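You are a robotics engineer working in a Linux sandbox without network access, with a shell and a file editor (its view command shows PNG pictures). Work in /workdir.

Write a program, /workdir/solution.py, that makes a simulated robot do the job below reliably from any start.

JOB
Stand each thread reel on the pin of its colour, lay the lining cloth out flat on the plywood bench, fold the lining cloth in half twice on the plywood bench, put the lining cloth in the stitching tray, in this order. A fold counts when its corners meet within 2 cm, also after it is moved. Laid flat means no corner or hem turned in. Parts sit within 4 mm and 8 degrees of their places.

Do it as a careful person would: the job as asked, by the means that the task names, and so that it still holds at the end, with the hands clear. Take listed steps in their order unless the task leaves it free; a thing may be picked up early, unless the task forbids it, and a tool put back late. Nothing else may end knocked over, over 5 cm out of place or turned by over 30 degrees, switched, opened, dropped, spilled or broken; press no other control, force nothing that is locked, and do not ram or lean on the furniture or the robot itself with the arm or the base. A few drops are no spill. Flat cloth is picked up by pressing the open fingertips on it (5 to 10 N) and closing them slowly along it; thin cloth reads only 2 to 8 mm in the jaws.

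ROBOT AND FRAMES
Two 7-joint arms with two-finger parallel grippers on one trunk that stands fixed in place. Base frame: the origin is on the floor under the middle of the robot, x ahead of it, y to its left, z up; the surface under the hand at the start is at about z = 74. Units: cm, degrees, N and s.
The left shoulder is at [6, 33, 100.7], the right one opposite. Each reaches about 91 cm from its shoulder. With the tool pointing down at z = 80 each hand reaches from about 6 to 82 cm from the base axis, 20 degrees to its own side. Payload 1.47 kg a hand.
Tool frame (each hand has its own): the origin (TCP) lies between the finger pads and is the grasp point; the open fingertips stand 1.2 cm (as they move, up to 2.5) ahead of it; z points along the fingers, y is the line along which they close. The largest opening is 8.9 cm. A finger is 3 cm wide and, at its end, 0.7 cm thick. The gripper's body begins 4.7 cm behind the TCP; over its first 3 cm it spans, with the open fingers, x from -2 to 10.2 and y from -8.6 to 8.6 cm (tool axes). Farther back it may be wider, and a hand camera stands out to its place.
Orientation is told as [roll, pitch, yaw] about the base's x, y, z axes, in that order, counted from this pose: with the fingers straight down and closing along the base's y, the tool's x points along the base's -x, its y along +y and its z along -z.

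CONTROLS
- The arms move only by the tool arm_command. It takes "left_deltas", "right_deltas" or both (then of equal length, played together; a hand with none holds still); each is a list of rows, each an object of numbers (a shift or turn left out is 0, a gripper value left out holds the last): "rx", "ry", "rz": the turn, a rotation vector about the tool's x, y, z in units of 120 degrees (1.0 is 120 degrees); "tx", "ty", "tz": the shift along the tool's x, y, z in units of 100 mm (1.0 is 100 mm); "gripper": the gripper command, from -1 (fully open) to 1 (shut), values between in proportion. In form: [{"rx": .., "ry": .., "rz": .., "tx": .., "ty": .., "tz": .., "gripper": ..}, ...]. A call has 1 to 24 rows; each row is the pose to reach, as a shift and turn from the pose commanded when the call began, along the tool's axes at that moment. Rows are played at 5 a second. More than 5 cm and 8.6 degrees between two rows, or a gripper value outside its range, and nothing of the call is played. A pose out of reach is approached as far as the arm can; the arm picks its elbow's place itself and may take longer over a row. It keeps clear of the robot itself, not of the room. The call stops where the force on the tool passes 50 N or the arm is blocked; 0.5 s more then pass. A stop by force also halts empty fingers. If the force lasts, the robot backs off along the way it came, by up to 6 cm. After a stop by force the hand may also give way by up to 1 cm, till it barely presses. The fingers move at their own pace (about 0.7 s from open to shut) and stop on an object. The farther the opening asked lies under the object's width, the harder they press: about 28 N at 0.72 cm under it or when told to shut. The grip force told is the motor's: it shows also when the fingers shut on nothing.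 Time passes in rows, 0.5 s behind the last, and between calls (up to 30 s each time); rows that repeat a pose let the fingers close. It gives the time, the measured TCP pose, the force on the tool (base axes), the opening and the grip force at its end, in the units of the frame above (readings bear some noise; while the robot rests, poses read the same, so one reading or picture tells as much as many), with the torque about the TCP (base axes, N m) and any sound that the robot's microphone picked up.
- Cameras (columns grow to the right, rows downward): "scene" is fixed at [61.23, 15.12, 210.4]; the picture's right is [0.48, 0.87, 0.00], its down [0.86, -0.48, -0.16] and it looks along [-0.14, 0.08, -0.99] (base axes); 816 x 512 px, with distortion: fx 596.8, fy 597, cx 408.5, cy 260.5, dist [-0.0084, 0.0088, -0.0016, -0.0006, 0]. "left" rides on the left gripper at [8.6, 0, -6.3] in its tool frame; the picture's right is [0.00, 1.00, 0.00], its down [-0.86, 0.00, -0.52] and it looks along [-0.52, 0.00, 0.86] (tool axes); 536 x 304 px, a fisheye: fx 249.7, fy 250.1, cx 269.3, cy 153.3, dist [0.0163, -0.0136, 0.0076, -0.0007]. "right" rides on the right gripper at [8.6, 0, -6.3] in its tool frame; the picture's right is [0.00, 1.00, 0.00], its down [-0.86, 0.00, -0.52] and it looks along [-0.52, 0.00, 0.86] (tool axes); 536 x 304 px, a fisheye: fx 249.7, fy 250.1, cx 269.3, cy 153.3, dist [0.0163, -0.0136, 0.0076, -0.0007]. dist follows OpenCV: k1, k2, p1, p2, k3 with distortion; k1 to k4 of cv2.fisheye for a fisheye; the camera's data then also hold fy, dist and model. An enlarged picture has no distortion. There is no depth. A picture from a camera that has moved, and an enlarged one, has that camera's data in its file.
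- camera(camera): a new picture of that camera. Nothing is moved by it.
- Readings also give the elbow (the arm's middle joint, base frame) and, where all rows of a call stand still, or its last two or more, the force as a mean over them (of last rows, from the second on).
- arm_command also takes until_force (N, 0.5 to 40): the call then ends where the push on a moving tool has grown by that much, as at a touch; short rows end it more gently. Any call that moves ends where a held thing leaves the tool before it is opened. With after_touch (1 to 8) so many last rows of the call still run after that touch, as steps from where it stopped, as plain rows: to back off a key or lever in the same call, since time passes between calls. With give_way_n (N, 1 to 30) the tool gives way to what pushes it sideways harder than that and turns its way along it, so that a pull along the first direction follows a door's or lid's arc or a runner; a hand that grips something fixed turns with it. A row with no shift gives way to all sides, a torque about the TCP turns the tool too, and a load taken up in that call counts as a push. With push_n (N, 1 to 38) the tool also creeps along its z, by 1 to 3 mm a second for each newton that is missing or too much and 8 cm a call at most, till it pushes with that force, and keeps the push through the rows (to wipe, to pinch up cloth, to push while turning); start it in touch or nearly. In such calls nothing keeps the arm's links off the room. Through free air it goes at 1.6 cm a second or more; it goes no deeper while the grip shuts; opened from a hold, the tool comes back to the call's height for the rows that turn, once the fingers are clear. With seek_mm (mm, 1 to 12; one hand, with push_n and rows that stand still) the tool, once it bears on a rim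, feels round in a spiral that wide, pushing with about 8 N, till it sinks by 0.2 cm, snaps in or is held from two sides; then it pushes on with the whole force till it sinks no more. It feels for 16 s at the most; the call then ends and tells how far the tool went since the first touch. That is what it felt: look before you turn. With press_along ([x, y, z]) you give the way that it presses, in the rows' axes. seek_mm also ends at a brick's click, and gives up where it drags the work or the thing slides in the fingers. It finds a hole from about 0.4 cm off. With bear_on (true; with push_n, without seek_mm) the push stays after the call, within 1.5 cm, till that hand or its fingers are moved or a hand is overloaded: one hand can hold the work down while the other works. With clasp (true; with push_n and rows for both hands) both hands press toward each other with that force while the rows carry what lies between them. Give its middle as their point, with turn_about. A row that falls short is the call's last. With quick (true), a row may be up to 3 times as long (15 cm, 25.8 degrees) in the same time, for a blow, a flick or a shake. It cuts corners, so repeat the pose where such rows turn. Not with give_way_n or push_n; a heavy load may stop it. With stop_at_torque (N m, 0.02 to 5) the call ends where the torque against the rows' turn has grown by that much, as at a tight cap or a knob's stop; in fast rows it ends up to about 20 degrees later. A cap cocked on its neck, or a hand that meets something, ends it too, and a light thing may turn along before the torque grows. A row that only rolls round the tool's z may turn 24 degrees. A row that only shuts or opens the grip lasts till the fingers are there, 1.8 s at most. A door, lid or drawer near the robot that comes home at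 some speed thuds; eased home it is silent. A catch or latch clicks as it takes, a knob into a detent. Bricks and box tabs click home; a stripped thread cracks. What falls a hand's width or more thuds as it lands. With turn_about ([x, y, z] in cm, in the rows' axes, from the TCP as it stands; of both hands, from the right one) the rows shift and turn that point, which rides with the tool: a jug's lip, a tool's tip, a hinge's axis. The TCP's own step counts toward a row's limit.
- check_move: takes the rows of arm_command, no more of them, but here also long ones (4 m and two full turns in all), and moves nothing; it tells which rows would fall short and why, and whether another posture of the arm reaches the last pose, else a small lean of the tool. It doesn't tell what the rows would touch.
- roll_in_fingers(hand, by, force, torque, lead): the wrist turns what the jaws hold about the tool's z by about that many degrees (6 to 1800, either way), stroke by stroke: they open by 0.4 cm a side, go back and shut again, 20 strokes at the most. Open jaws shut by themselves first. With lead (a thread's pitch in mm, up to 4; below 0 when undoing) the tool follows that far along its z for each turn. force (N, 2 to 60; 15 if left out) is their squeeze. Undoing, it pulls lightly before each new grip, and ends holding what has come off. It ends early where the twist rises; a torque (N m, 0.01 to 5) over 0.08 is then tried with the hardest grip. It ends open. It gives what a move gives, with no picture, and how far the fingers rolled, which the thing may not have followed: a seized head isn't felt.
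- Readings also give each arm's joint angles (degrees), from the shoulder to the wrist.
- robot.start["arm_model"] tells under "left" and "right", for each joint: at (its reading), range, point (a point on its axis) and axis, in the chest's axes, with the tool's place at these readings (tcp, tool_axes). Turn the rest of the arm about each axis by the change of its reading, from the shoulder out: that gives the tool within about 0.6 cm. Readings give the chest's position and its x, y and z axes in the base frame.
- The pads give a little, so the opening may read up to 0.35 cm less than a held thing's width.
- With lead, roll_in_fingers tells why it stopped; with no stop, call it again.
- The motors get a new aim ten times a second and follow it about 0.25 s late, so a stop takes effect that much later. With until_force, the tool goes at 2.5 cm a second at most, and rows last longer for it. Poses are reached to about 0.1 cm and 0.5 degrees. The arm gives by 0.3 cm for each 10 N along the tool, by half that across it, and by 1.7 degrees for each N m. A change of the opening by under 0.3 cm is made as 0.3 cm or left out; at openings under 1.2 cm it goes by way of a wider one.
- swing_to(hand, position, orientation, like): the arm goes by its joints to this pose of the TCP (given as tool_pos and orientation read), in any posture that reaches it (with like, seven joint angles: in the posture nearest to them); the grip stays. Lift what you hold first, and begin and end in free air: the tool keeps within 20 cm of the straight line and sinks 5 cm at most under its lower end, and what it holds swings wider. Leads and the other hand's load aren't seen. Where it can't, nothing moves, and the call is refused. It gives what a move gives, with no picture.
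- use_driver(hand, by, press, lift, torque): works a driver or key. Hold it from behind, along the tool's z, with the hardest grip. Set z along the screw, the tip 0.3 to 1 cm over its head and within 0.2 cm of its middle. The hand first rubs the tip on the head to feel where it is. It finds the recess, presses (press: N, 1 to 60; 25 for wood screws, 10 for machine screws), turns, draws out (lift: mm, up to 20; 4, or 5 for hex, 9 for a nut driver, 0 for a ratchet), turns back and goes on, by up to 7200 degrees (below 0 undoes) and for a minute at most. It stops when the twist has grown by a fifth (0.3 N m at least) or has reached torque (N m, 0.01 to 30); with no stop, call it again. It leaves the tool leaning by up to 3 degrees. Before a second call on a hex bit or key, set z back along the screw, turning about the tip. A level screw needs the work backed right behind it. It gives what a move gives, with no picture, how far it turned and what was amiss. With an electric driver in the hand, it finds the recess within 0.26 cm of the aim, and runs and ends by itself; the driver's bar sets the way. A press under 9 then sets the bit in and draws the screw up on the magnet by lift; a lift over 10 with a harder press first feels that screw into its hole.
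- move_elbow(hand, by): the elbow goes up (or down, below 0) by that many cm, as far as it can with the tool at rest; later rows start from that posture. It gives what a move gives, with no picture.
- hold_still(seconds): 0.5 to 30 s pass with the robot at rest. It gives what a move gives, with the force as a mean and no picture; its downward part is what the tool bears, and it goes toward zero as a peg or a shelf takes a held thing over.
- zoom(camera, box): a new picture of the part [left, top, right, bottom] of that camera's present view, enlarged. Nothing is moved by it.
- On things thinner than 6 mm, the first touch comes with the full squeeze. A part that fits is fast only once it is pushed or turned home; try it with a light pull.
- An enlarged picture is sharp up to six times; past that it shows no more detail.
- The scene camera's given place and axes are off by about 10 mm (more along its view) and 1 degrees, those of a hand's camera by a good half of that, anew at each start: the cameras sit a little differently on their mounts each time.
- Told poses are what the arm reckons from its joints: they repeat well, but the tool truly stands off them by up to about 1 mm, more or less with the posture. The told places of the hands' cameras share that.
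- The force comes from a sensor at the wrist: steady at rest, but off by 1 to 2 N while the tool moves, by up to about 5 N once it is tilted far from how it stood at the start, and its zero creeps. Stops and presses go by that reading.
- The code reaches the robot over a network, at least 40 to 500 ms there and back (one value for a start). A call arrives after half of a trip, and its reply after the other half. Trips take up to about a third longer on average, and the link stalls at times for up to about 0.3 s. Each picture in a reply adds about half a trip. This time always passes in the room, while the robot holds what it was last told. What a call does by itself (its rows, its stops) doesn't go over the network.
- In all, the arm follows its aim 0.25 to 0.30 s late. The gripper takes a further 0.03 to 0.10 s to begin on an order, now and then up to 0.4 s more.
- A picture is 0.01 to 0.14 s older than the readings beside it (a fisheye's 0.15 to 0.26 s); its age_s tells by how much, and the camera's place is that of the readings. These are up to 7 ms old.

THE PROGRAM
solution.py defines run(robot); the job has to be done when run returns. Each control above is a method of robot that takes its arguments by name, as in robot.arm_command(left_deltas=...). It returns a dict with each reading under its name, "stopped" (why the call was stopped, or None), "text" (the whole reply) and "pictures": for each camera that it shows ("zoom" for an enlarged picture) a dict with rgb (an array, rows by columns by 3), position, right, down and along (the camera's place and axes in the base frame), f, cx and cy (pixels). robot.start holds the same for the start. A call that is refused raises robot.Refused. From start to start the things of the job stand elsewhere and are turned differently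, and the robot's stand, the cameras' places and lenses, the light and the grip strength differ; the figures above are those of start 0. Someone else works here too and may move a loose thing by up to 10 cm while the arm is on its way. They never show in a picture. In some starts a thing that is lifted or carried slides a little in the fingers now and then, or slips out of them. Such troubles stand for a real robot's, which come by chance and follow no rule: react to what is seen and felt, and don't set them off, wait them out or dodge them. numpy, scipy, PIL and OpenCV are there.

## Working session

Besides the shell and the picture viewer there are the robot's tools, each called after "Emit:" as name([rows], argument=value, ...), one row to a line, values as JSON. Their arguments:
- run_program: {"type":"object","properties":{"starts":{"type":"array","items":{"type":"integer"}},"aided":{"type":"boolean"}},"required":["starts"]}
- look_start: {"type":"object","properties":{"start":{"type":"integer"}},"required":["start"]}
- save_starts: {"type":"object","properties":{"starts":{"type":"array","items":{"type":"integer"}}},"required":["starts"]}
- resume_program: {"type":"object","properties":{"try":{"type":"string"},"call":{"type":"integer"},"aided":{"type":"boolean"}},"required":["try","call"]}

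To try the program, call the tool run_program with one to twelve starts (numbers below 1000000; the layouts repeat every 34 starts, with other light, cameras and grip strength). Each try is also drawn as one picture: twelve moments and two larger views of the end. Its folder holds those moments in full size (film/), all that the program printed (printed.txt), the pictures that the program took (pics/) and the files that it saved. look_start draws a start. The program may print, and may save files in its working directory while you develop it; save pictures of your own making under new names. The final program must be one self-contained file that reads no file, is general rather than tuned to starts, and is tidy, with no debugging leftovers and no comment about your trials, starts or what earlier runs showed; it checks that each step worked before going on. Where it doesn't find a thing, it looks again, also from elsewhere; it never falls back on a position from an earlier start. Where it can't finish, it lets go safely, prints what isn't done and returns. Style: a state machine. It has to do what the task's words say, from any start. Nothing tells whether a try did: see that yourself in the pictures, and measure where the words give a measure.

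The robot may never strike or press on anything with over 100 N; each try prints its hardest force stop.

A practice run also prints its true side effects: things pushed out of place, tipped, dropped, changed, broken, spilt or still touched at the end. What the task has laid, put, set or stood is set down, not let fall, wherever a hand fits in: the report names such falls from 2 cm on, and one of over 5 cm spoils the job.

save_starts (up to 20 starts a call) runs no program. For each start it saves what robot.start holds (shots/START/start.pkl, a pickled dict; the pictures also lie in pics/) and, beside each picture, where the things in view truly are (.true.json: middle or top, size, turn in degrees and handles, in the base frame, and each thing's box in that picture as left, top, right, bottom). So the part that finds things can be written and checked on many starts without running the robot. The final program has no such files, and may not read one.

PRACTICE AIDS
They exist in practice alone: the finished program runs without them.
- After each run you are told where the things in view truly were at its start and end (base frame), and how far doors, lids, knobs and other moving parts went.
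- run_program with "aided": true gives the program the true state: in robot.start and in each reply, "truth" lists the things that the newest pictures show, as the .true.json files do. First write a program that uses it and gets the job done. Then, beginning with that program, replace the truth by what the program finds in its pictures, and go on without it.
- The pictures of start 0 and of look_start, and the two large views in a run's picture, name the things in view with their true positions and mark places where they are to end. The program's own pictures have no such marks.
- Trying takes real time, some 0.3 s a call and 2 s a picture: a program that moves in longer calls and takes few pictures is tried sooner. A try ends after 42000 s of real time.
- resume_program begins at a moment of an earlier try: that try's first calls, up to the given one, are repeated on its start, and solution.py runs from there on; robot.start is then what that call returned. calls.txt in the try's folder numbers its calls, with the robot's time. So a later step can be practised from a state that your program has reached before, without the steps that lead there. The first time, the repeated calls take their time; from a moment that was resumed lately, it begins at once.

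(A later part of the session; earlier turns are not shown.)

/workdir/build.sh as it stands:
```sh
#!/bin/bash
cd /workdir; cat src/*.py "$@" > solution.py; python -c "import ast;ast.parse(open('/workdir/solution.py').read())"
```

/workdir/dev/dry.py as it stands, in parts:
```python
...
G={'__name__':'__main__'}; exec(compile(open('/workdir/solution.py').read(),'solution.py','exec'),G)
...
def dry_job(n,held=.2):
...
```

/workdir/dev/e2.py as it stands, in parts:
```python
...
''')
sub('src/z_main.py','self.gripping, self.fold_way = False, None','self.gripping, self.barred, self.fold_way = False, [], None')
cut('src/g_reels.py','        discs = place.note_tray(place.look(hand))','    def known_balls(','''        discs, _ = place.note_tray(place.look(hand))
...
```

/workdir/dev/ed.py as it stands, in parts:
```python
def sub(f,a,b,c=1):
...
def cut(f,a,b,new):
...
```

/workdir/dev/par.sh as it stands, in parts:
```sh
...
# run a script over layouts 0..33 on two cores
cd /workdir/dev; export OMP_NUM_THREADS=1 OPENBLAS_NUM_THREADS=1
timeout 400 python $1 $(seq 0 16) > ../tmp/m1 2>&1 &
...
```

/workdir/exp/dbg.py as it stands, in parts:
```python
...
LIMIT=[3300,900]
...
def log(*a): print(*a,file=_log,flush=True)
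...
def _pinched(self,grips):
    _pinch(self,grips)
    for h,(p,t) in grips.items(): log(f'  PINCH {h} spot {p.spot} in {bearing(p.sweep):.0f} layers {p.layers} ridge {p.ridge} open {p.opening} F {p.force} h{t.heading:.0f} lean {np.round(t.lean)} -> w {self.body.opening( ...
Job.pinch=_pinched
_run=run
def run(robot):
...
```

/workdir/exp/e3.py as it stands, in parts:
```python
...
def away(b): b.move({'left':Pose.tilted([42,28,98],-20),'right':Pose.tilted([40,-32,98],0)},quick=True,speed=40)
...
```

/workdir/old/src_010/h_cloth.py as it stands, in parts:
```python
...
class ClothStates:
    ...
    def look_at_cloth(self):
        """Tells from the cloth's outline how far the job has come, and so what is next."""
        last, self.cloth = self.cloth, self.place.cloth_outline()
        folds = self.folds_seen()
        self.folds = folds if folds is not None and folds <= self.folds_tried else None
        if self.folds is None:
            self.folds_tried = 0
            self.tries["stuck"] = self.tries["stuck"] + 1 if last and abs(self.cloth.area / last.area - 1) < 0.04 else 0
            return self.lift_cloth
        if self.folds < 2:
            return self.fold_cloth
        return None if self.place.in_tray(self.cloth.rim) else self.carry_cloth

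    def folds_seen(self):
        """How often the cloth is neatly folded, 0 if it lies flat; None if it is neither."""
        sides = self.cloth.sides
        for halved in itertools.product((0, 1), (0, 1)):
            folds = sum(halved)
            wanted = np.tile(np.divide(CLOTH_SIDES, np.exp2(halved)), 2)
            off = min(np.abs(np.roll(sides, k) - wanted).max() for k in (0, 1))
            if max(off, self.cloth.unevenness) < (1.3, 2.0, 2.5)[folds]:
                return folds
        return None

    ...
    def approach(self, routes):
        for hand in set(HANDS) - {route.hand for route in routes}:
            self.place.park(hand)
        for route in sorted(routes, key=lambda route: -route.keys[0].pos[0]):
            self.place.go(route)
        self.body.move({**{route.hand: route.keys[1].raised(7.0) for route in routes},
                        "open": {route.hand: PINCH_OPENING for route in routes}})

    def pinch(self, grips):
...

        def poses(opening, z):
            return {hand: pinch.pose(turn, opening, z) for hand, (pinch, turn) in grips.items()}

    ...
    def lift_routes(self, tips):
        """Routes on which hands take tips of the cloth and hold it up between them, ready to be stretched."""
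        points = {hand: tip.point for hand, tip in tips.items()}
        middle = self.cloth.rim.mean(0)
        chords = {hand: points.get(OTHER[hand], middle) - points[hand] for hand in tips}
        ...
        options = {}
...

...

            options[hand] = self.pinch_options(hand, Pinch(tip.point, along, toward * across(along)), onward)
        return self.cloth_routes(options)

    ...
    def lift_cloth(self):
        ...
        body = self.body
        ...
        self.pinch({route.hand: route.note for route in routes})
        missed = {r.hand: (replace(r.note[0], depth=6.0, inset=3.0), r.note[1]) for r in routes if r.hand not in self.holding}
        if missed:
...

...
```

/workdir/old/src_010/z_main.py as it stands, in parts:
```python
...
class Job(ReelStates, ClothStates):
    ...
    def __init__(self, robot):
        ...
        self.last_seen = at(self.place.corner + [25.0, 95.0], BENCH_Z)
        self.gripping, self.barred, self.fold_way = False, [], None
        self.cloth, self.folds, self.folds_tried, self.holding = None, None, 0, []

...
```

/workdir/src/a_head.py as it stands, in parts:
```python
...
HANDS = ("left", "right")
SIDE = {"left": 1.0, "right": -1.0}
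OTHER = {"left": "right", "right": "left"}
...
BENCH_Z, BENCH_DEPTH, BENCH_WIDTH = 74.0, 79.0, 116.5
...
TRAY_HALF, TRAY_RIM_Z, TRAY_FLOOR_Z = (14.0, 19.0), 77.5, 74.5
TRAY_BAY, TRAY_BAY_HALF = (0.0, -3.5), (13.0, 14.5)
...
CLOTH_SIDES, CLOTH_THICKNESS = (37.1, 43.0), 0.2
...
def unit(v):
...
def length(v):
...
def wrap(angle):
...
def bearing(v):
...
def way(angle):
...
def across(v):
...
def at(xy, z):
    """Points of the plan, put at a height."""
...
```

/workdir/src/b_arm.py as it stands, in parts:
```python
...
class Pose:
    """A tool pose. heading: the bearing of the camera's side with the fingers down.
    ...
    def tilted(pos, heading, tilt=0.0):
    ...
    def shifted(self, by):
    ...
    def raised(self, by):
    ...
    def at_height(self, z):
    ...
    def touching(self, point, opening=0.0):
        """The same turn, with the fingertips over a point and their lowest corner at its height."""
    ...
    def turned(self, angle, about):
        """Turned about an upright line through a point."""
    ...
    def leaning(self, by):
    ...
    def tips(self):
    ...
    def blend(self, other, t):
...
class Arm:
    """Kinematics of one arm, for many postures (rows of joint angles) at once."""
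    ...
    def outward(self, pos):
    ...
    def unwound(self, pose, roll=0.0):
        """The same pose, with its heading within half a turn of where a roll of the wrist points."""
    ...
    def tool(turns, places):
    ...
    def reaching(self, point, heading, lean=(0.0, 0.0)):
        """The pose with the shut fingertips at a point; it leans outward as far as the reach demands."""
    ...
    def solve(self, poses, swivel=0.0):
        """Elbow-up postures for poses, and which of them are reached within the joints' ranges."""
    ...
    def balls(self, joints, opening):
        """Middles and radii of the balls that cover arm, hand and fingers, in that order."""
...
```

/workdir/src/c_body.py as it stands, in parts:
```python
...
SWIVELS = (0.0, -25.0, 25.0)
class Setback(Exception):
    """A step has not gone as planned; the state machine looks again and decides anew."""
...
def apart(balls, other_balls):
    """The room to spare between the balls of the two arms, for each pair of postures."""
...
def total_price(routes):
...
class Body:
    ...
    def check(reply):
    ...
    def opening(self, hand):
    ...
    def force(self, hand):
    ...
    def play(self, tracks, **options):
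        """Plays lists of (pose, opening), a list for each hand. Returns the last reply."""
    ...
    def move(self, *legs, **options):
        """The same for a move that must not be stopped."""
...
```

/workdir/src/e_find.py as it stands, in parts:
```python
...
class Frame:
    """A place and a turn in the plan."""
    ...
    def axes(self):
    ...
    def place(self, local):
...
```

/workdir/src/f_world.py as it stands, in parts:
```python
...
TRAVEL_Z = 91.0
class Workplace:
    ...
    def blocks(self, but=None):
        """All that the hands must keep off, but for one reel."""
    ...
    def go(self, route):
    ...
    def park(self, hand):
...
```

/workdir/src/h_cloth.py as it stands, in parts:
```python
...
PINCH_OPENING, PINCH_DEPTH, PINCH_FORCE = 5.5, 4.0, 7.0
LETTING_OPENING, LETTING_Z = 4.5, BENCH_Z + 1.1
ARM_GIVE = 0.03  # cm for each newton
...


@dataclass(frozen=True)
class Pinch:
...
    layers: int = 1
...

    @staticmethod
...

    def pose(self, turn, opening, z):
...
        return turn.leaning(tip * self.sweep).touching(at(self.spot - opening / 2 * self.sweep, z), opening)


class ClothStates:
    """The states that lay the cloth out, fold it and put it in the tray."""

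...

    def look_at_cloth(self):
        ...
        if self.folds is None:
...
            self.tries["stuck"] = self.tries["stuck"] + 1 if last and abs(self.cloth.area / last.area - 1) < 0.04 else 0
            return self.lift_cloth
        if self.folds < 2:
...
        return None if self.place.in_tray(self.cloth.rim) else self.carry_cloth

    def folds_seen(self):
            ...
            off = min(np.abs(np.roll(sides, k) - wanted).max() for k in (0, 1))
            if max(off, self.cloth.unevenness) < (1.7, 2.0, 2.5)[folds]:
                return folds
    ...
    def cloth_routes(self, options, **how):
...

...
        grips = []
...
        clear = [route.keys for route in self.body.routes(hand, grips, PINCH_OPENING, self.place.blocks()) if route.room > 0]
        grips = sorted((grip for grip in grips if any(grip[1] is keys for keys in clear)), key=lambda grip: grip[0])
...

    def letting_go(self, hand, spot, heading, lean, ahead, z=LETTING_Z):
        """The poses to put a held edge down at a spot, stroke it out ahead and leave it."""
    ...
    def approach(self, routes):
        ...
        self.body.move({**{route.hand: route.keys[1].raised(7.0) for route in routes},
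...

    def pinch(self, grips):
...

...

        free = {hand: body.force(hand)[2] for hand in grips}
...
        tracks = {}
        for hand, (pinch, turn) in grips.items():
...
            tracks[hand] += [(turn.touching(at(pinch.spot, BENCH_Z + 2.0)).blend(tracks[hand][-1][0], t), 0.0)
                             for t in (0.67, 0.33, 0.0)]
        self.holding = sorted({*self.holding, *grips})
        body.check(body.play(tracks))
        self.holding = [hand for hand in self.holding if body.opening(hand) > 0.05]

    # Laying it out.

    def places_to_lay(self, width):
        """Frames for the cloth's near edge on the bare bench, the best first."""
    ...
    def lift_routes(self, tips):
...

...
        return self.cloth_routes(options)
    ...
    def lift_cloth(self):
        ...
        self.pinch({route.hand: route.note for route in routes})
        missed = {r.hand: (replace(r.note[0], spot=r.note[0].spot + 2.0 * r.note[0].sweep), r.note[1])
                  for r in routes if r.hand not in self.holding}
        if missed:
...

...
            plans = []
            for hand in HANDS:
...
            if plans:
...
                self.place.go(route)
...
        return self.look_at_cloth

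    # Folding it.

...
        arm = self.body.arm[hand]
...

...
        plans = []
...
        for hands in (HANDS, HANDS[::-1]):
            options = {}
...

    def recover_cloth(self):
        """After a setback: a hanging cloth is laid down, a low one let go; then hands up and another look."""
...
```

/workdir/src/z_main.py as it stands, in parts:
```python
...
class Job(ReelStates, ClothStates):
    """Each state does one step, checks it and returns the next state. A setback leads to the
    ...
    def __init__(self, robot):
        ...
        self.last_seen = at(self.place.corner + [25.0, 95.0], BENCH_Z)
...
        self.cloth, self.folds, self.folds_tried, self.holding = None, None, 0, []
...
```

```bash
cd /workdir && cp -r src old/src_010 && cat dev/ed.py dev/dry.py dev/par.sh && cat > /tmp/e.py <<'E'
import sys; sys.path.insert(0,'/workdir/dev')
from ed import *
f='src/h_cloth.py'
cut(f,'@dataclass(frozen=True)\nclass Pinch:','class ClothStates:','''@dataclass(frozen=True)
class Pinch:
    """A hold on the cloth. At an edge one finger presses on the spot and the other sweeps the edge
    toward it; at a ridge both press on the cloth and gather it from either side."""
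    spot: np.ndarray
    sweep: np.ndarray
    opening: float = PINCH_OPENING
    layers: int = 1
    ridge: bool = False
    force: float = PINCH_FORCE

    @staticmethod
    def at_corner(corner, along, inward, skew=0.0):
        return Pinch(corner + (2.0 + skew / 40) * along + PINCH_DEPTH * inward, way(skew) @ [inward, along])

    def pose(self, turn, opening, z):
        if self.ridge:
            return turn.touching(at(self.spot, z + LAYER * (self.layers - 1)), opening)
        tip = math.degrees(math.asin(LAYER * (self.layers - 1) / (opening + 1.4)))
        return turn.leaning(tip * self.sweep).touching(at(self.spot - opening / 2 * self.sweep, z), opening)


''')
sub(f,'ARM_GIVE = 0.03  # cm for each newton','''ARM_GIVE = 0.03  # cm for each newton
LAYER = 0.1  # cm of pressed cloth
P = dict(opening=(3.5, 5.0), force=(7.0, 7.0), lean=(20.0, 20.0), drag=(3.0, 3.0), inset=(2.0, 2.0), gap=0.25,
         depth=3.0, ridge=False, aside=0.0, push=False)''')
cut(f,'    def pinch_options(','    def letting_go(','''    def pinch_options(self, hand, pinches, outboard, onward):
        """The ways to take one of some pinches and go on, best with the camera outboard; onward
        yields costs and further poses for a pinch and a turn of the tool."""
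        grips = []
        for (rank, pinch), side, tilt in itertools.product(enumerate(pinches), (90, -90), (0, 14, -14, 28, -28, 42)):
            turn = self.body.arm[hand].unwound(Pose.tilted(at(pinch.spot, BENCH_Z), bearing(pinch.sweep) + side, tilt))
            grip = pinch.pose(turn, pinch.opening, BENCH_Z)
            cost = abs(tilt) + 40 * rank + 10 * (way(turn.heading) @ outboard < 0)
            grips.append((cost, [grip.at_height(TRAVEL_Z), grip], (pinch, turn)))
        clear = [route.keys for route in self.body.routes(hand, grips, PINCH_OPENING, self.place.blocks()) if route.room > 0]
        grips = sorted((grip for grip in grips if any(grip[1] is keys for keys in clear)), key=lambda grip: grip[0])
        return [(cost + more, keys + poses, note) for cost, keys, note in grips[:7] for more, poses in onward(*note)]

''')
sub(f,'"open": {route.hand: PINCH_OPENING for route in routes}})','"open": {route.hand: route.note[0].opening for route in routes}})')
cut(f,'        def poses(opening, z):','    # Laying it out.','''        def poses(z):
            return {hand: pinch.pose(turn, pinch.opening, z) for hand, (pinch, turn) in grips.items()}

        free = {hand: body.force(hand)[2] for hand in grips}
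        body.move({**poses(BENCH_Z + 1.5), "open": {hand: grips[hand][0].opening for hand in grips}, "speed": 10.0},
                  {**poses(BENCH_Z), "speed": 3.0})
        tracks = {}
        for hand, (pinch, turn) in grips.items():
            z = BENCH_Z + ARM_GIVE * np.clip(body.force(hand)[2] - free[hand] - pinch.force, -10.0, 10.0 * pinch.ridge)
            openings = [pinch.opening, *np.linspace(pinch.opening, 0.0, 11), 0.0, 0.0]
            tracks[hand] = [(pinch.pose(turn, opening, z + 0.2 * (opening < 0.3)), opening) for opening in openings]
            tracks[hand] += [(turn.touching(at(pinch.spot, BENCH_Z + 2.0)).blend(tracks[hand][-1][0], t), 0.0)
                             for t in (0.67, 0.33, 0.0)]
        self.holding = sorted({*self.holding, *grips})
        body.check(body.play(tracks))
        self.holding = [hand for hand in self.holding if body.opening(hand) > 0.05]

''')
sub(f,'''            options[hand] = self.pinch_options(hand, Pinch(tip.point, along, toward * across(along)), onward)''',
'''            pinches = [Pinch.at_corner(tip.point, along, toward * across(along), skew) for skew in (0.0, 40.0)]
            options[hand] = self.pinch_options(hand, pinches, -along, onward)''')
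sub(f,'''{r.hand: (replace(r.note[0], depth=6.0, inset=3.0), r.note[1]) for r in routes if r.hand not in self.holding}''',
'''{r.hand: (replace(r.note[0], spot=r.note[0].spot + 2.0 * r.note[0].sweep), r.note[1])
                  for r in routes if r.hand not in self.holding}''')
cut(f,'    # Folding it.','    def recover_cloth(','''    def smooth_cloth(self):
        """Strokes the corners out, close over the bench, so that none of them stands up."""
        body, corners = self.body, self.cloth.corners
        self.smoothed = True
        for k in np.argsort(corners[:, 1]):
            out = unit(unit(corners[k] - corners[k - 1]) + unit(corners[k] - corners[k - 3]))
            plans = []
            for hand in HANDS:
                arm, options = body.arm[hand], []
                for side, lean in itertools.product((90, -90), (0, -15, -30)):
                    heading = arm.unwound(Pose(at(corners[k], BENCH_Z), bearing(out) + side)).heading
                    end = arm.reaching(at(corners[k], BENCH_Z + P["gap"]), heading, lean * way(arm.outward(corners[k])))
                    start = end.shifted(-7.0 * out)
                    options.append((length(end.lean), [start.at_height(TRAVEL_Z), start, end, end.shifted(-3 * out).at_height(TRAVEL_Z)]))
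                plans += self.cloth_routes({hand: options})
            if plans:
                route = min(plans, key=lambda route: route.price)
                hand, (_, start, end, clear) = route.hand, route.keys
                self.place.park(OTHER[hand])
                self.place.go(route)
                body.move({hand: start.raised(1.5), "open": {hand: 0.0}}, {hand: start, "speed": 4.0},
                          {hand: end, "speed": 6.0}, {hand: end.raised(3.0)}, {hand: clear})
        return self.look_at_cloth

    # Folding it.

    def trailing(self, hand, spot, back, heading, hang, drag, lean, z):
        """The poses to lower a hanging fold to a spot so that it trails out behind, and to leave it."""
        arm = self.body.arm[hand]
        poses = [arm.reaching(at(spot + run * back, z + height), heading, share * lean * back)
                 for run, height, share in ((hang + drag + 1.5, hang + 1.5, 0.0), (3.0, 2.0, 1.0), (0.0, 0.0, 1.0))]
        opened = poses[-1].touching(at(spot - 1.0 * back, z), 3.5)
        return poses + [opened, opened.at_height(TRAVEL_Z)]

    def fold_routes(self, crease, hang, folds, swing, frame):
        """Routes for both hands to lift the cloth by the ends of a crease, swing it and lay it down in a frame."""
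        plans = []
        middle, back = crease.mean(0), frame.axes[0]
        for hands in (HANDS, HANDS[::-1]):
            options = {}
            for hand, end in zip(hands, crease):
                outboard = unit(end - middle)
                pinch = Pinch(end - P["inset"][folds] * outboard, across(outboard), P["opening"][folds], 2 ** folds, True, P["force"][folds])
                spot = frame.centre + Frame(np.zeros(2), swing).place(pinch.spot - middle)

                def onward(pinch, turn, hand=hand, spot=spot):
                    up = self.body.arm[hand].reaching(at(pinch.spot, BENCH_Z + hang + 1.0), turn.heading, turn.lean)
                    for lean in (P["lean"][folds], 0.0, -15.0):
                        yield abs(lean - P["lean"][folds]), [up] + self.trailing(
                            hand, spot, back, turn.heading + swing, hang - 1.0, P["drag"][folds], lean, BENCH_Z + 0.5 * 2 ** folds)

                options[hand] = self.pinch_options(hand, [pinch], outboard, onward)
            plans.append(self.cloth_routes(options))
        return min(filter(None, plans), key=total_price, default=[])

    def plan_fold(self, corners, folds):
        """The price and the routes of the best next fold."""
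        plans = [(math.inf, [])]
        sides = length(np.roll(corners, -1, 0) - corners)
        middles = (np.roll(corners, -1, 0) + corners) / 2
        home = self.places_to_lay(CLOTH_SIDES[0])[0].place([17.0, 0.0])
        for k in [np.argmax(sides[:2] + sides[2:])] if folds else (0, 1):
            crease, hang = middles[k::2], sides[k::2].mean() / 2
            for swing, sign in itertools.product((0.0, 35.0, -35.0), (1, -1)):
                yaw = bearing(crease[1] - crease[0]) + swing + 90 * sign
                frame = Frame(home - (hang / 2 - 1.5) * way(yaw), yaw)
                if min(plan[0] for plan in plans) < abs(swing):
                    continue
                routes = self.fold_routes(crease, hang, folds, swing, frame)
                if routes:
                    half = length(crease[1] - crease[0]) / 2
                    laid = frame.place([(-1.5, -half), (hang - 1.5, -half), (hang - 1.5, half), (-1.5, half)])
                    then = getattr(self.carry_route(laid, way(yaw)), "price", 500) / 4 if folds else 0.0
                    plans.append((total_price(routes) + abs(swing) / 3 + then, routes))
        return min(plans, key=lambda plan: plan[0])

    def put_fold_down(self, routes):
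        body = self.body
        *hung, low, down, opened, clear = ({route.hand: route.keys[k] for route in routes} for k in range(2, len(routes[0].keys)))
        body.move(*hung, {"wait": 0.4}, speed=14.0)
        body.move(low, {**down, "speed": 6.0}, speed=12.0)
        self.holding = []
        body.move({**opened, "open": dict.fromkeys(opened, 3.5), "speed": 3.0, "wait": 0.2}, clear)
        return self.look_at_cloth

    def fold_cloth(self):
        _, routes = self.plan_fold(self.cloth.corners, self.folds)
        if not routes:
            return self.lift_cloth
        self.approach(routes)
        self.pinch({route.hand: route.note for route in routes})
        if len(self.holding) < 2:
            raise Setback("the lining cloth is not in the fingers")
        self.folds_tried, self.fold_way = self.folds + 1, unit((routes[0].keys[-5].tips - routes[0].keys[-3].tips)[:2])
        return self.put_fold_down(routes)

    # Putting it away.

    def carry_poses(self, hand, pinch, turn, span):
        """Yields costs and poses to lay the folded cloth, held at the middle of a side, in the tray."""
        arm, tray = self.body.arm[hand], self.place.tray
        hanging = span - P["depth"]
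        for quarter, lean in itertools.product(range(4), (0.0, 20.0)):
            back = way(tray.yaw + 90 * quarter)
            swing = wrap(bearing(back) - bearing(pinch.sweep))
            spot = tray.place(TRAY_BAY) + (P["depth"] - span / 2) * back
            start = hanging + TRAY_BAY_HALF[quarter % 2] - span / 2 - 1.8
            poses = [turn.touching(at(pinch.spot + 0.3 * hanging * pinch.sweep, BENCH_Z + 0.7 * hanging)),
                     arm.reaching(at(pinch.spot + 0.5 * hanging * pinch.sweep, 85.0 + hanging), turn.heading)]
            for run, z in ((start, 85.0 + hanging), (start, TRAY_FLOOR_Z + hanging + 1.5),
                           (3.0, TRAY_FLOOR_Z + 3.5), (0.0, TRAY_FLOOR_Z + 1.0)):
                poses.append(arm.reaching(at(spot + run * back, z), turn.heading + swing, lean * back * (run < start)))
            opened = poses[-1].touching(at(spot - 1.0 * back, TRAY_FLOOR_Z + 1.0), 3.5)
            cost = abs(swing) / 10 + 1.5 * length(np.subtract(poses[-1].lean, 8 * back)) + 4 * (quarter % 2 == 0)
            yield cost, poses + [opened, opened.at_height(TRAVEL_Z)]

    def carry_route(self, corners, back):
        """The best route for a hand to take the folded cloth by the middle of its last fold."""
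        middles = (np.roll(corners, -1, 0) + corners) / 2
        k = np.argmin(middles @ back)
        inward, span = across(unit(corners[k - 3] - corners[k])), length(middles[k - 2] - middles[k])
        pinch = Pinch(middles[k] + P["depth"] * inward, inward, P["depth"] + 1.5, 4, P["ridge"])
        plans = [self.cloth_routes({hand: self.pinch_options(hand, [pinch], 0 * inward, lambda *grip: self.carry_poses(hand, *grip, span))})
                 for hand in HANDS]
        return min(itertools.chain(*plans), key=lambda route: route.price, default=None)

    def carry_cloth(self):
        route = self.carry_route(self.cloth.corners, self.fold_way)
        if route is None:
            return self.lift_cloth
        self.approach([route])
        self.pinch({route.hand: route.note})
        if not self.holding:
            raise Setback("the lining cloth is not in the fingers")
        return self.put_fold_down([route])

''')
sub(f,'''        if self.folds < 2:
            return self.fold_cloth''','''        if self.folds < 2:
            return self.fold_cloth if self.folds or self.smoothed else self.smooth_cloth''')
sub(f,'''            self.folds_tried = 0
''','''            self.folds_tried, self.smoothed = 0, False
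''')
sub(f,'(1.3, 2.0, 2.5)[folds]','(1.7, 2.0, 2.5)[folds]')
sub('src/z_main.py','self.gripping, self.barred, self.fold_way = False, [], None','self.gripping, self.barred, self.fold_way, self.smoothed = False, [], None, False')
cut('exp/dbg.py','    for h,(p,t) in grips.items()','_run=run',"""    for h,(p,t) in grips.items(): log(f'  PINCH {h} spot {p.spot} in {bearing(p.sweep):.0f} layers {p.layers} ridge {p.ridge} open {p.opening} F {p.force} h{t.heading:.0f} lean {np.round(t.lean)} -> w {self.body.opening(h)}')
Job.pinch=_pinched
""")
E
python /tmp/e.py && ./build.sh exp/dbg.py
```

```text
def sub(f,a,b,c=1):
    f='/workdir/'+f; s=open(f).read(); assert a in s,(f,a); open(f,'w').write(s.replace(a,b,c))
def cut(f,a,b,new):
    f='/workdir/'+f; s=open(f).read(); i=s.index(a); j=s.index(b,i) if b else len(s); open(f,'w').write(s[:i]+new+s[j:])
"""runs solution.py's fold state on a kinematic mock with a fake flat cloth"""
from mock import *
import mock
os.makedirs('/workdir/tmp/dry',exist_ok=True); os.chdir('/workdir/tmp/dry')
G={'__name__':'__main__'}; exec(compile(open('/workdir/solution.py').read(),'solution.py','exec'),G)
class M(Mock):
    def reply(s): return {**s.r,'text':'','pictures':{}}
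    def swing_to(s,**a): Mock.swing_to(s,**a); s.fix(); return s.reply()
    def fix(s):
        for k,v in s.r.items():
            if isinstance(v,np.ndarray): s.r[k]=v.tolist()
    def hold_still(s,seconds): return s.reply()
    def camera(s,camera): return {**s.reply(),'pictures':s.start['pictures']}
    def arm_command(s,**a):
        for h in HANDS:
            q=np.array([s.r[h+'_joint angles']],float); arm=s.arm[h]; p,A=arm.tool(*arm.links(q))
            for r in a.get(h+'_deltas',[]):
                for _ in range(6): q,_m=arm.step_toward(q,p+A@(10*np.array([r['tx'],r['ty'],r['tz']])),A@turning(120*np.array([r['rx'],r['ry'],r['rz']])))
                if 'gripper' in r: s.r[h+'_width']=max(s.held,(1-r['gripper'])*4.45)
            s.set(h,q[0])
        s.fix(); return s.reply()
def dry_job(n,held=.2):
    m=M(n); m.held=held; j=G['Job'](m); p=j.place; _,_,q=true_job(n)
    p.tray,p.board,p.seated=q.tray,q.board,set(COLOURS); p.corner=np.array(thing(m.T,'plywood bench')[0]['top'][:2])-[39.5,58.25];p.doubt=0
    f=j.places_to_lay(37.1)[0]; C=at(f.place([[0,18.5],[0,-18.5],[43,-18.5],[43,18.5]]),74.1)
    m.r['truth']=[dict(name='lining cloth',own_corners=C.tolist(),lies_open=1,top_z=74.3)]
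    return m,j,p,C
if __name__=='__main__':
    m,j,p,C=dry_job(1); print(j.fold_cloth()); print(open('trials.jsonl').read()[:900])
#!/bin/bash
# run a script over layouts 0..33 on two cores
cd /workdir/dev; export OMP_NUM_THREADS=1 OPENBLAS_NUM_THREADS=1
timeout 400 python $1 $(seq 0 16) > ../tmp/m1 2>&1 &
timeout 400 python $1 $(seq 17 33) > ../tmp/m2 2>&1; wait; cat ../tmp/m1 ../tmp/m2
```

```bash
cd /workdir && cat > exp/x3.py <<'E'

LIMIT[:]=[2700,1500]
_rng=np.random.default_rng()
def draw():
    c=lambda *a:float(_rng.choice(a))
    P.update(opening=(c(2.5,3.5,5.),c(3.5,5.,6.5)),force=(c(5,8),c(6,11)),lean=(c(0,30),c(0,30)),drag=(c(1,4),c(1,4)),
             gap=c(.15,.3),depth=c(2.5,3.5),ridge=bool(c(0,1)))
    log('PARAM',P)
draw()
_look=Job.look_at_cloth
def _look2(self):
    n=_look(self)
    if n is None: self.folds_tried,self.smoothed,n=0,False,self.lift_cloth
    if n.__name__=='smooth_cloth': draw()
    return n
_look2.__name__='look_at_cloth'
Job.look_at_cloth=_look2
E
./build.sh exp/dbg.py exp/quick.py exp/x3.py
cat > dev/dry3.py <<'E'
from dry import *
import types
for n in map(int,sys.argv[1:]):
    m,j,p,C=dry_job(n); C=C[:,:2]; out=[n]; t0=time.process_time()
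    j.cloth=types.SimpleNamespace(corners=C); j.folds=0
    for h in HANDS: p.park(h)
    try:
        k=G['_n'][0]; j.smooth_cloth(); out.append(f"smooth {G['_n'][0]-k}")
        for f in (0,1):
            for h in HANDS: p.park(h)
            pr,R=j.plan_fold(C,f)
            if not R: out.append('NOFOLD'); break
            j.plan_fold=lambda *a:(pr,R); j.fold_cloth(); del j.plan_fold
            a,b=[r.keys[-3].tips[:2] for r in R]; half=length(a-b)/2+2; hang=R[0].keys[2].tips[2]-75
            C=Frame((a+b)/2,bearing(j.fold_way)).place([(-1.5,-half),(hang-1.5,-half),(hang-1.5,half),(-1.5,half)])
            out.append(f'f{f} {pr:.0f} in{bearing(R[0].note[0].sweep):.0f} way{bearing(j.fold_way):.0f} {2*half:.0f}x{hang:.0f}')
            j.cloth.corners=C; j.folds=f+1
        else:
            for h in HANDS: p.park(h)
            r=j.carry_route(C,j.fold_way); out.append(f'carry {r and (r.hand,round(r.price))}'); j.carry_cloth()
    except G['Setback'] as e: out.append(repr(e))
    print(*out,f'{time.process_time()-t0:.0f}s',sep=' | ',flush=True)
E
cd dev; (OMP_NUM_THREADS=1 timeout 300 python dry3.py 1 3 6 8 10 13 2 9 > ../tmp/m1 2>&1 &  OMP_NUM_THREADS=1 timeout 300 python dry3.py 16 17 20 22 4 5 11 19 > ../tmp/m2 2>&1; wait; cat ../tmp/m1 ../tmp/m2 | cut -c1-200)
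```

```text
1 | smooth 12 | f0 24 in-90 way125 43x18 | NOFOLD | 15s
3 | smooth 8 | f0 12 in-78 way102 43x18 | NOFOLD | 10s
6 | smooth 12 | f0 24 in-90 way125 43x18 | NOFOLD | 14s
8 | smooth 12 | f0 24 in-90 way125 43x18 | NOFOLD | 14s
10 | smooth 12 | f0 24 in-90 way125 43x18 | NOFOLD | 11s
13 | smooth 12 | f0 31 in-90 way125 43x19 | NOFOLD | 15s
2 | smooth 12 | f0 24 in-90 way125 43x18 | NOFOLD | 13s
9 | smooth 11 | f0 32 in-90 way90 43x18 | NOFOLD | 10s
16 | smooth 12 | f0 1 in0 way0 37x22 | NOFOLD | 11s
17 | smooth 12 | f0 0 in0 way0 37x22 | NOFOLD | 13s
20 | smooth 12 | f0 0 in0 way0 37x22 | NOFOLD | 9s
22 | smooth 11 | f0 0 in0 way0 37x22 | NOFOLD | 10s
4 | smooth 8 | f0 0 in0 way0 37x22 | NOFOLD | 12s
5 | smooth 12 | f0 0 in-78 way-78 43x18 | NOFOLD | 12s
11 | smooth 12 | f0 0 in4 way4 37x22 | NOFOLD | 12s
19 | smooth 8 | f0 0 in0 way0 37x22 | NOFOLD | 16s
```

```bash
cd /workdir && cat > /tmp/e.py <<'E'
import sys; sys.path.insert(0,'/workdir/dev')
from ed import *
f='src/h_cloth.py'
sub(f,'def trailing(self, hand, spot, back, heading, hang','def trailing(self, hand, spot, back, turn, hang')
sub(f,'z + height), heading, share * lean * back)','z + height), turn.heading, turn.lean + share * lean * back)')
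sub(f,'hand, spot, back, turn.heading + swing, hang','hand, spot, back, turn.turned(swing, turn.pos), hang')
E
python /tmp/e.py; ./build.sh exp/dbg.py exp/quick.py exp/x3.py; cd dev; cat > two.py <<'E'
from lib import *
A={h:Arm(h,[0,0,100.7]) for h in HANDS}
# least clearance between the arms for two upright hands some way apart
for d in (14.5,17.5):
  for c in ((40,10),(50,10),(45,20),(45,0)):
    row=[]
    for ang in range(0,181,30):
        best={}
        for t in (0,7,14,21):
            B={}
            for h in HANDS:
                o=way(ang)*SIDE[h]; ps=[A[h].unwound(Pose(at(np.add(c,o*d/2),76),bearing(o)+s,tuple(-t*o))).touching(at(np.add(c,o*d/2),74)) for s in (0,180)]*3
                q,ok=A[h].solve(ps,np.repeat(SWIVELS,2)); B[h]=[A[h].balls(x[None],5.) for x in q[ok]]
            best[t]=max([apart(a,b)[0] for a in B['left'] for b in B['right']],default=-99)
        row.append('/'.join(f'{v:.0f}' for v in best.values()))
    print(d,c,*row,sep='  ')
E
python two.py;  (OMP_NUM_THREADS=1 timeout 300 python dry3.py 1 3 6 8 10 13 2 9 > ../tmp/m1 2>&1 &  OMP_NUM_THREADS=1 timeout 300 python dry3.py 16 17 20 22 4 5 11 19 > ../tmp/m2 2>&1; wait; cat ../tmp/m1 ../tmp/m2 | cut -c1-200)
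```

```text
14.5  (40, 10)  -5/1/6/8  -2/2/6/10  -3/2/6/10  -2/2/6/10  -3/2/6/-99  -4/-1/6/-99  -3/2/6/10
14.5  (50, 10)  -5/1/6/10  -2/2/6/10  -2/2/6/10  -2/2/6/10  -3/2/6/10  -4/0/6/10  -5/1/6/-99
14.5  (45, 20)  -5/1/6/6  -3/2/6/10  -3/2/6/10  -2/2/6/10  -2/2/6/10  -2/2/6/5  -4/-99/-99/-99
14.5  (45, 0)  -5/1/6/10  -2/2/6/9  -2/2/6/10  -2/2/6/10  -2/2/6/10  -2/2/6/9  -5/1/6/10
17.5  (40, 10)  -2/4/8/9  1/5/9/13  -1/5/9/13  1/5/9/13  0/5/9/-99  -1/2/9/-99  -1/4/9/11
17.5  (50, 10)  -2/3/9/10  0/5/9/13  1/5/9/13  1/5/9/13  -1/5/9/13  -1/3/8/13  -3/3/-99/-99
17.5  (45, 20)  -3/4/7/5  -1/4/9/13  -0/5/9/13  1/5/9/13  -1/5/9/13  0/5/9/7  -2/-99/-99/-99
17.5  (45, 0)  -2/4/9/13  1/5/9/12  0/5/9/13  1/5/9/13  0/5/9/13  1/5/9/12  -2/4/9/13
1 | smooth 12 | f0 24 in-90 way125 43x18 | f1 17 in35 way-145 18x22 | carry ('right', 19) | 12s
3 | smooth 8 | f0 12 in-78 way102 43x18 | f1 22 in12 way-168 18x22 | carry ('right', 25) | 16s
6 | smooth 12 | f0 24 in-90 way125 43x18 | f1 55 in35 way-180 18x22 | carry ('right', 27) | 27s
8 | smooth 12 | f0 24 in-90 way125 43x18 | f1 83 in35 way35 18x22 | carry ('right', 36) | 18s
10 | smooth 12 | f0 24 in-90 way125 43x18 | f1 21 in35 way-145 18x22 | carry ('right', 33) | 12s
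13 | smooth 12 | f0 31 in0 way145 37x22 | f1 28 in55 way55 21x18 | carry ('left', 16) | 14s
2 | smooth 12 | f0 18 in0 way180 37x22 | f1 35 in-90 way-90 22x19 | carry ('right', 27) | 12s
9 | smooth 11 | f0 14 in0 way180 37x22 | f1 32 in-90 way-90 22x19 | carry ('right', 19) | 10s
16 | smooth 12 | f0 24 in-90 way125 43x18 | f1 24 in35 way-145 18x22 | carry ('right', 43) | 12s
17 | smooth 12 | f0 28 in0 way180 37x22 | f1 23 in90 way90 22x19 | carry ('right', 13) | 12s
20 | smooth 12 | f0 28 in90 way90 43x19 | f1 17 in0 way-180 19x22 | carry ('right', 14) | 13s
22 | smooth 11 | f0 30 in-90 way-90 43x18 | f1 18 in0 way180 18x22 | carry ('right', 14) | 13s
4 | smooth 8 | f0 40 in0 way0 37x22 | f1 23 in-90 way90 22x18 | carry ('right', 16) | 18s
5 | smooth 12 | f0 26 in-78 way102 43x19 | f1 158 in12 way-168 19x22 | carry None | 21s
11 | smooth 12 | f0 24 in-86 way129 43x18 | f1 19 in39 way-141 18x22 | carry ('left', 20) | 12s
19 | smooth 8 | f0 22 in0 way145 37x22 | f1 27 in55 way-125 22x19 | carry ('left', 10) | 14s
```

```bash
cd /workdir && sed -i 's/(90, -90), (0, 14, -14, 28, -28, 42))/(90, -90), (0, 7, -7, 16, -16, 28, -28, 42))/; s/in grips\[:7\] for more/in grips[:9] for more/' src/h_cloth.py && ./build.sh exp/dbg.py exp/quick.py exp/x3.py && cd dev && timeout 100 python dry3.py 1 17 | cut -c1-200
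```

```text
1 | smooth 12 | f0 24 in-90 way125 43x18 | f1 21 in35 way35 18x22 | carry ('right', 30) | 19s
17 | smooth 12 | f0 46 in0 way0 37x22 | f1 11 in90 way-90 22x18 | carry ('left', 7) | 22s
```

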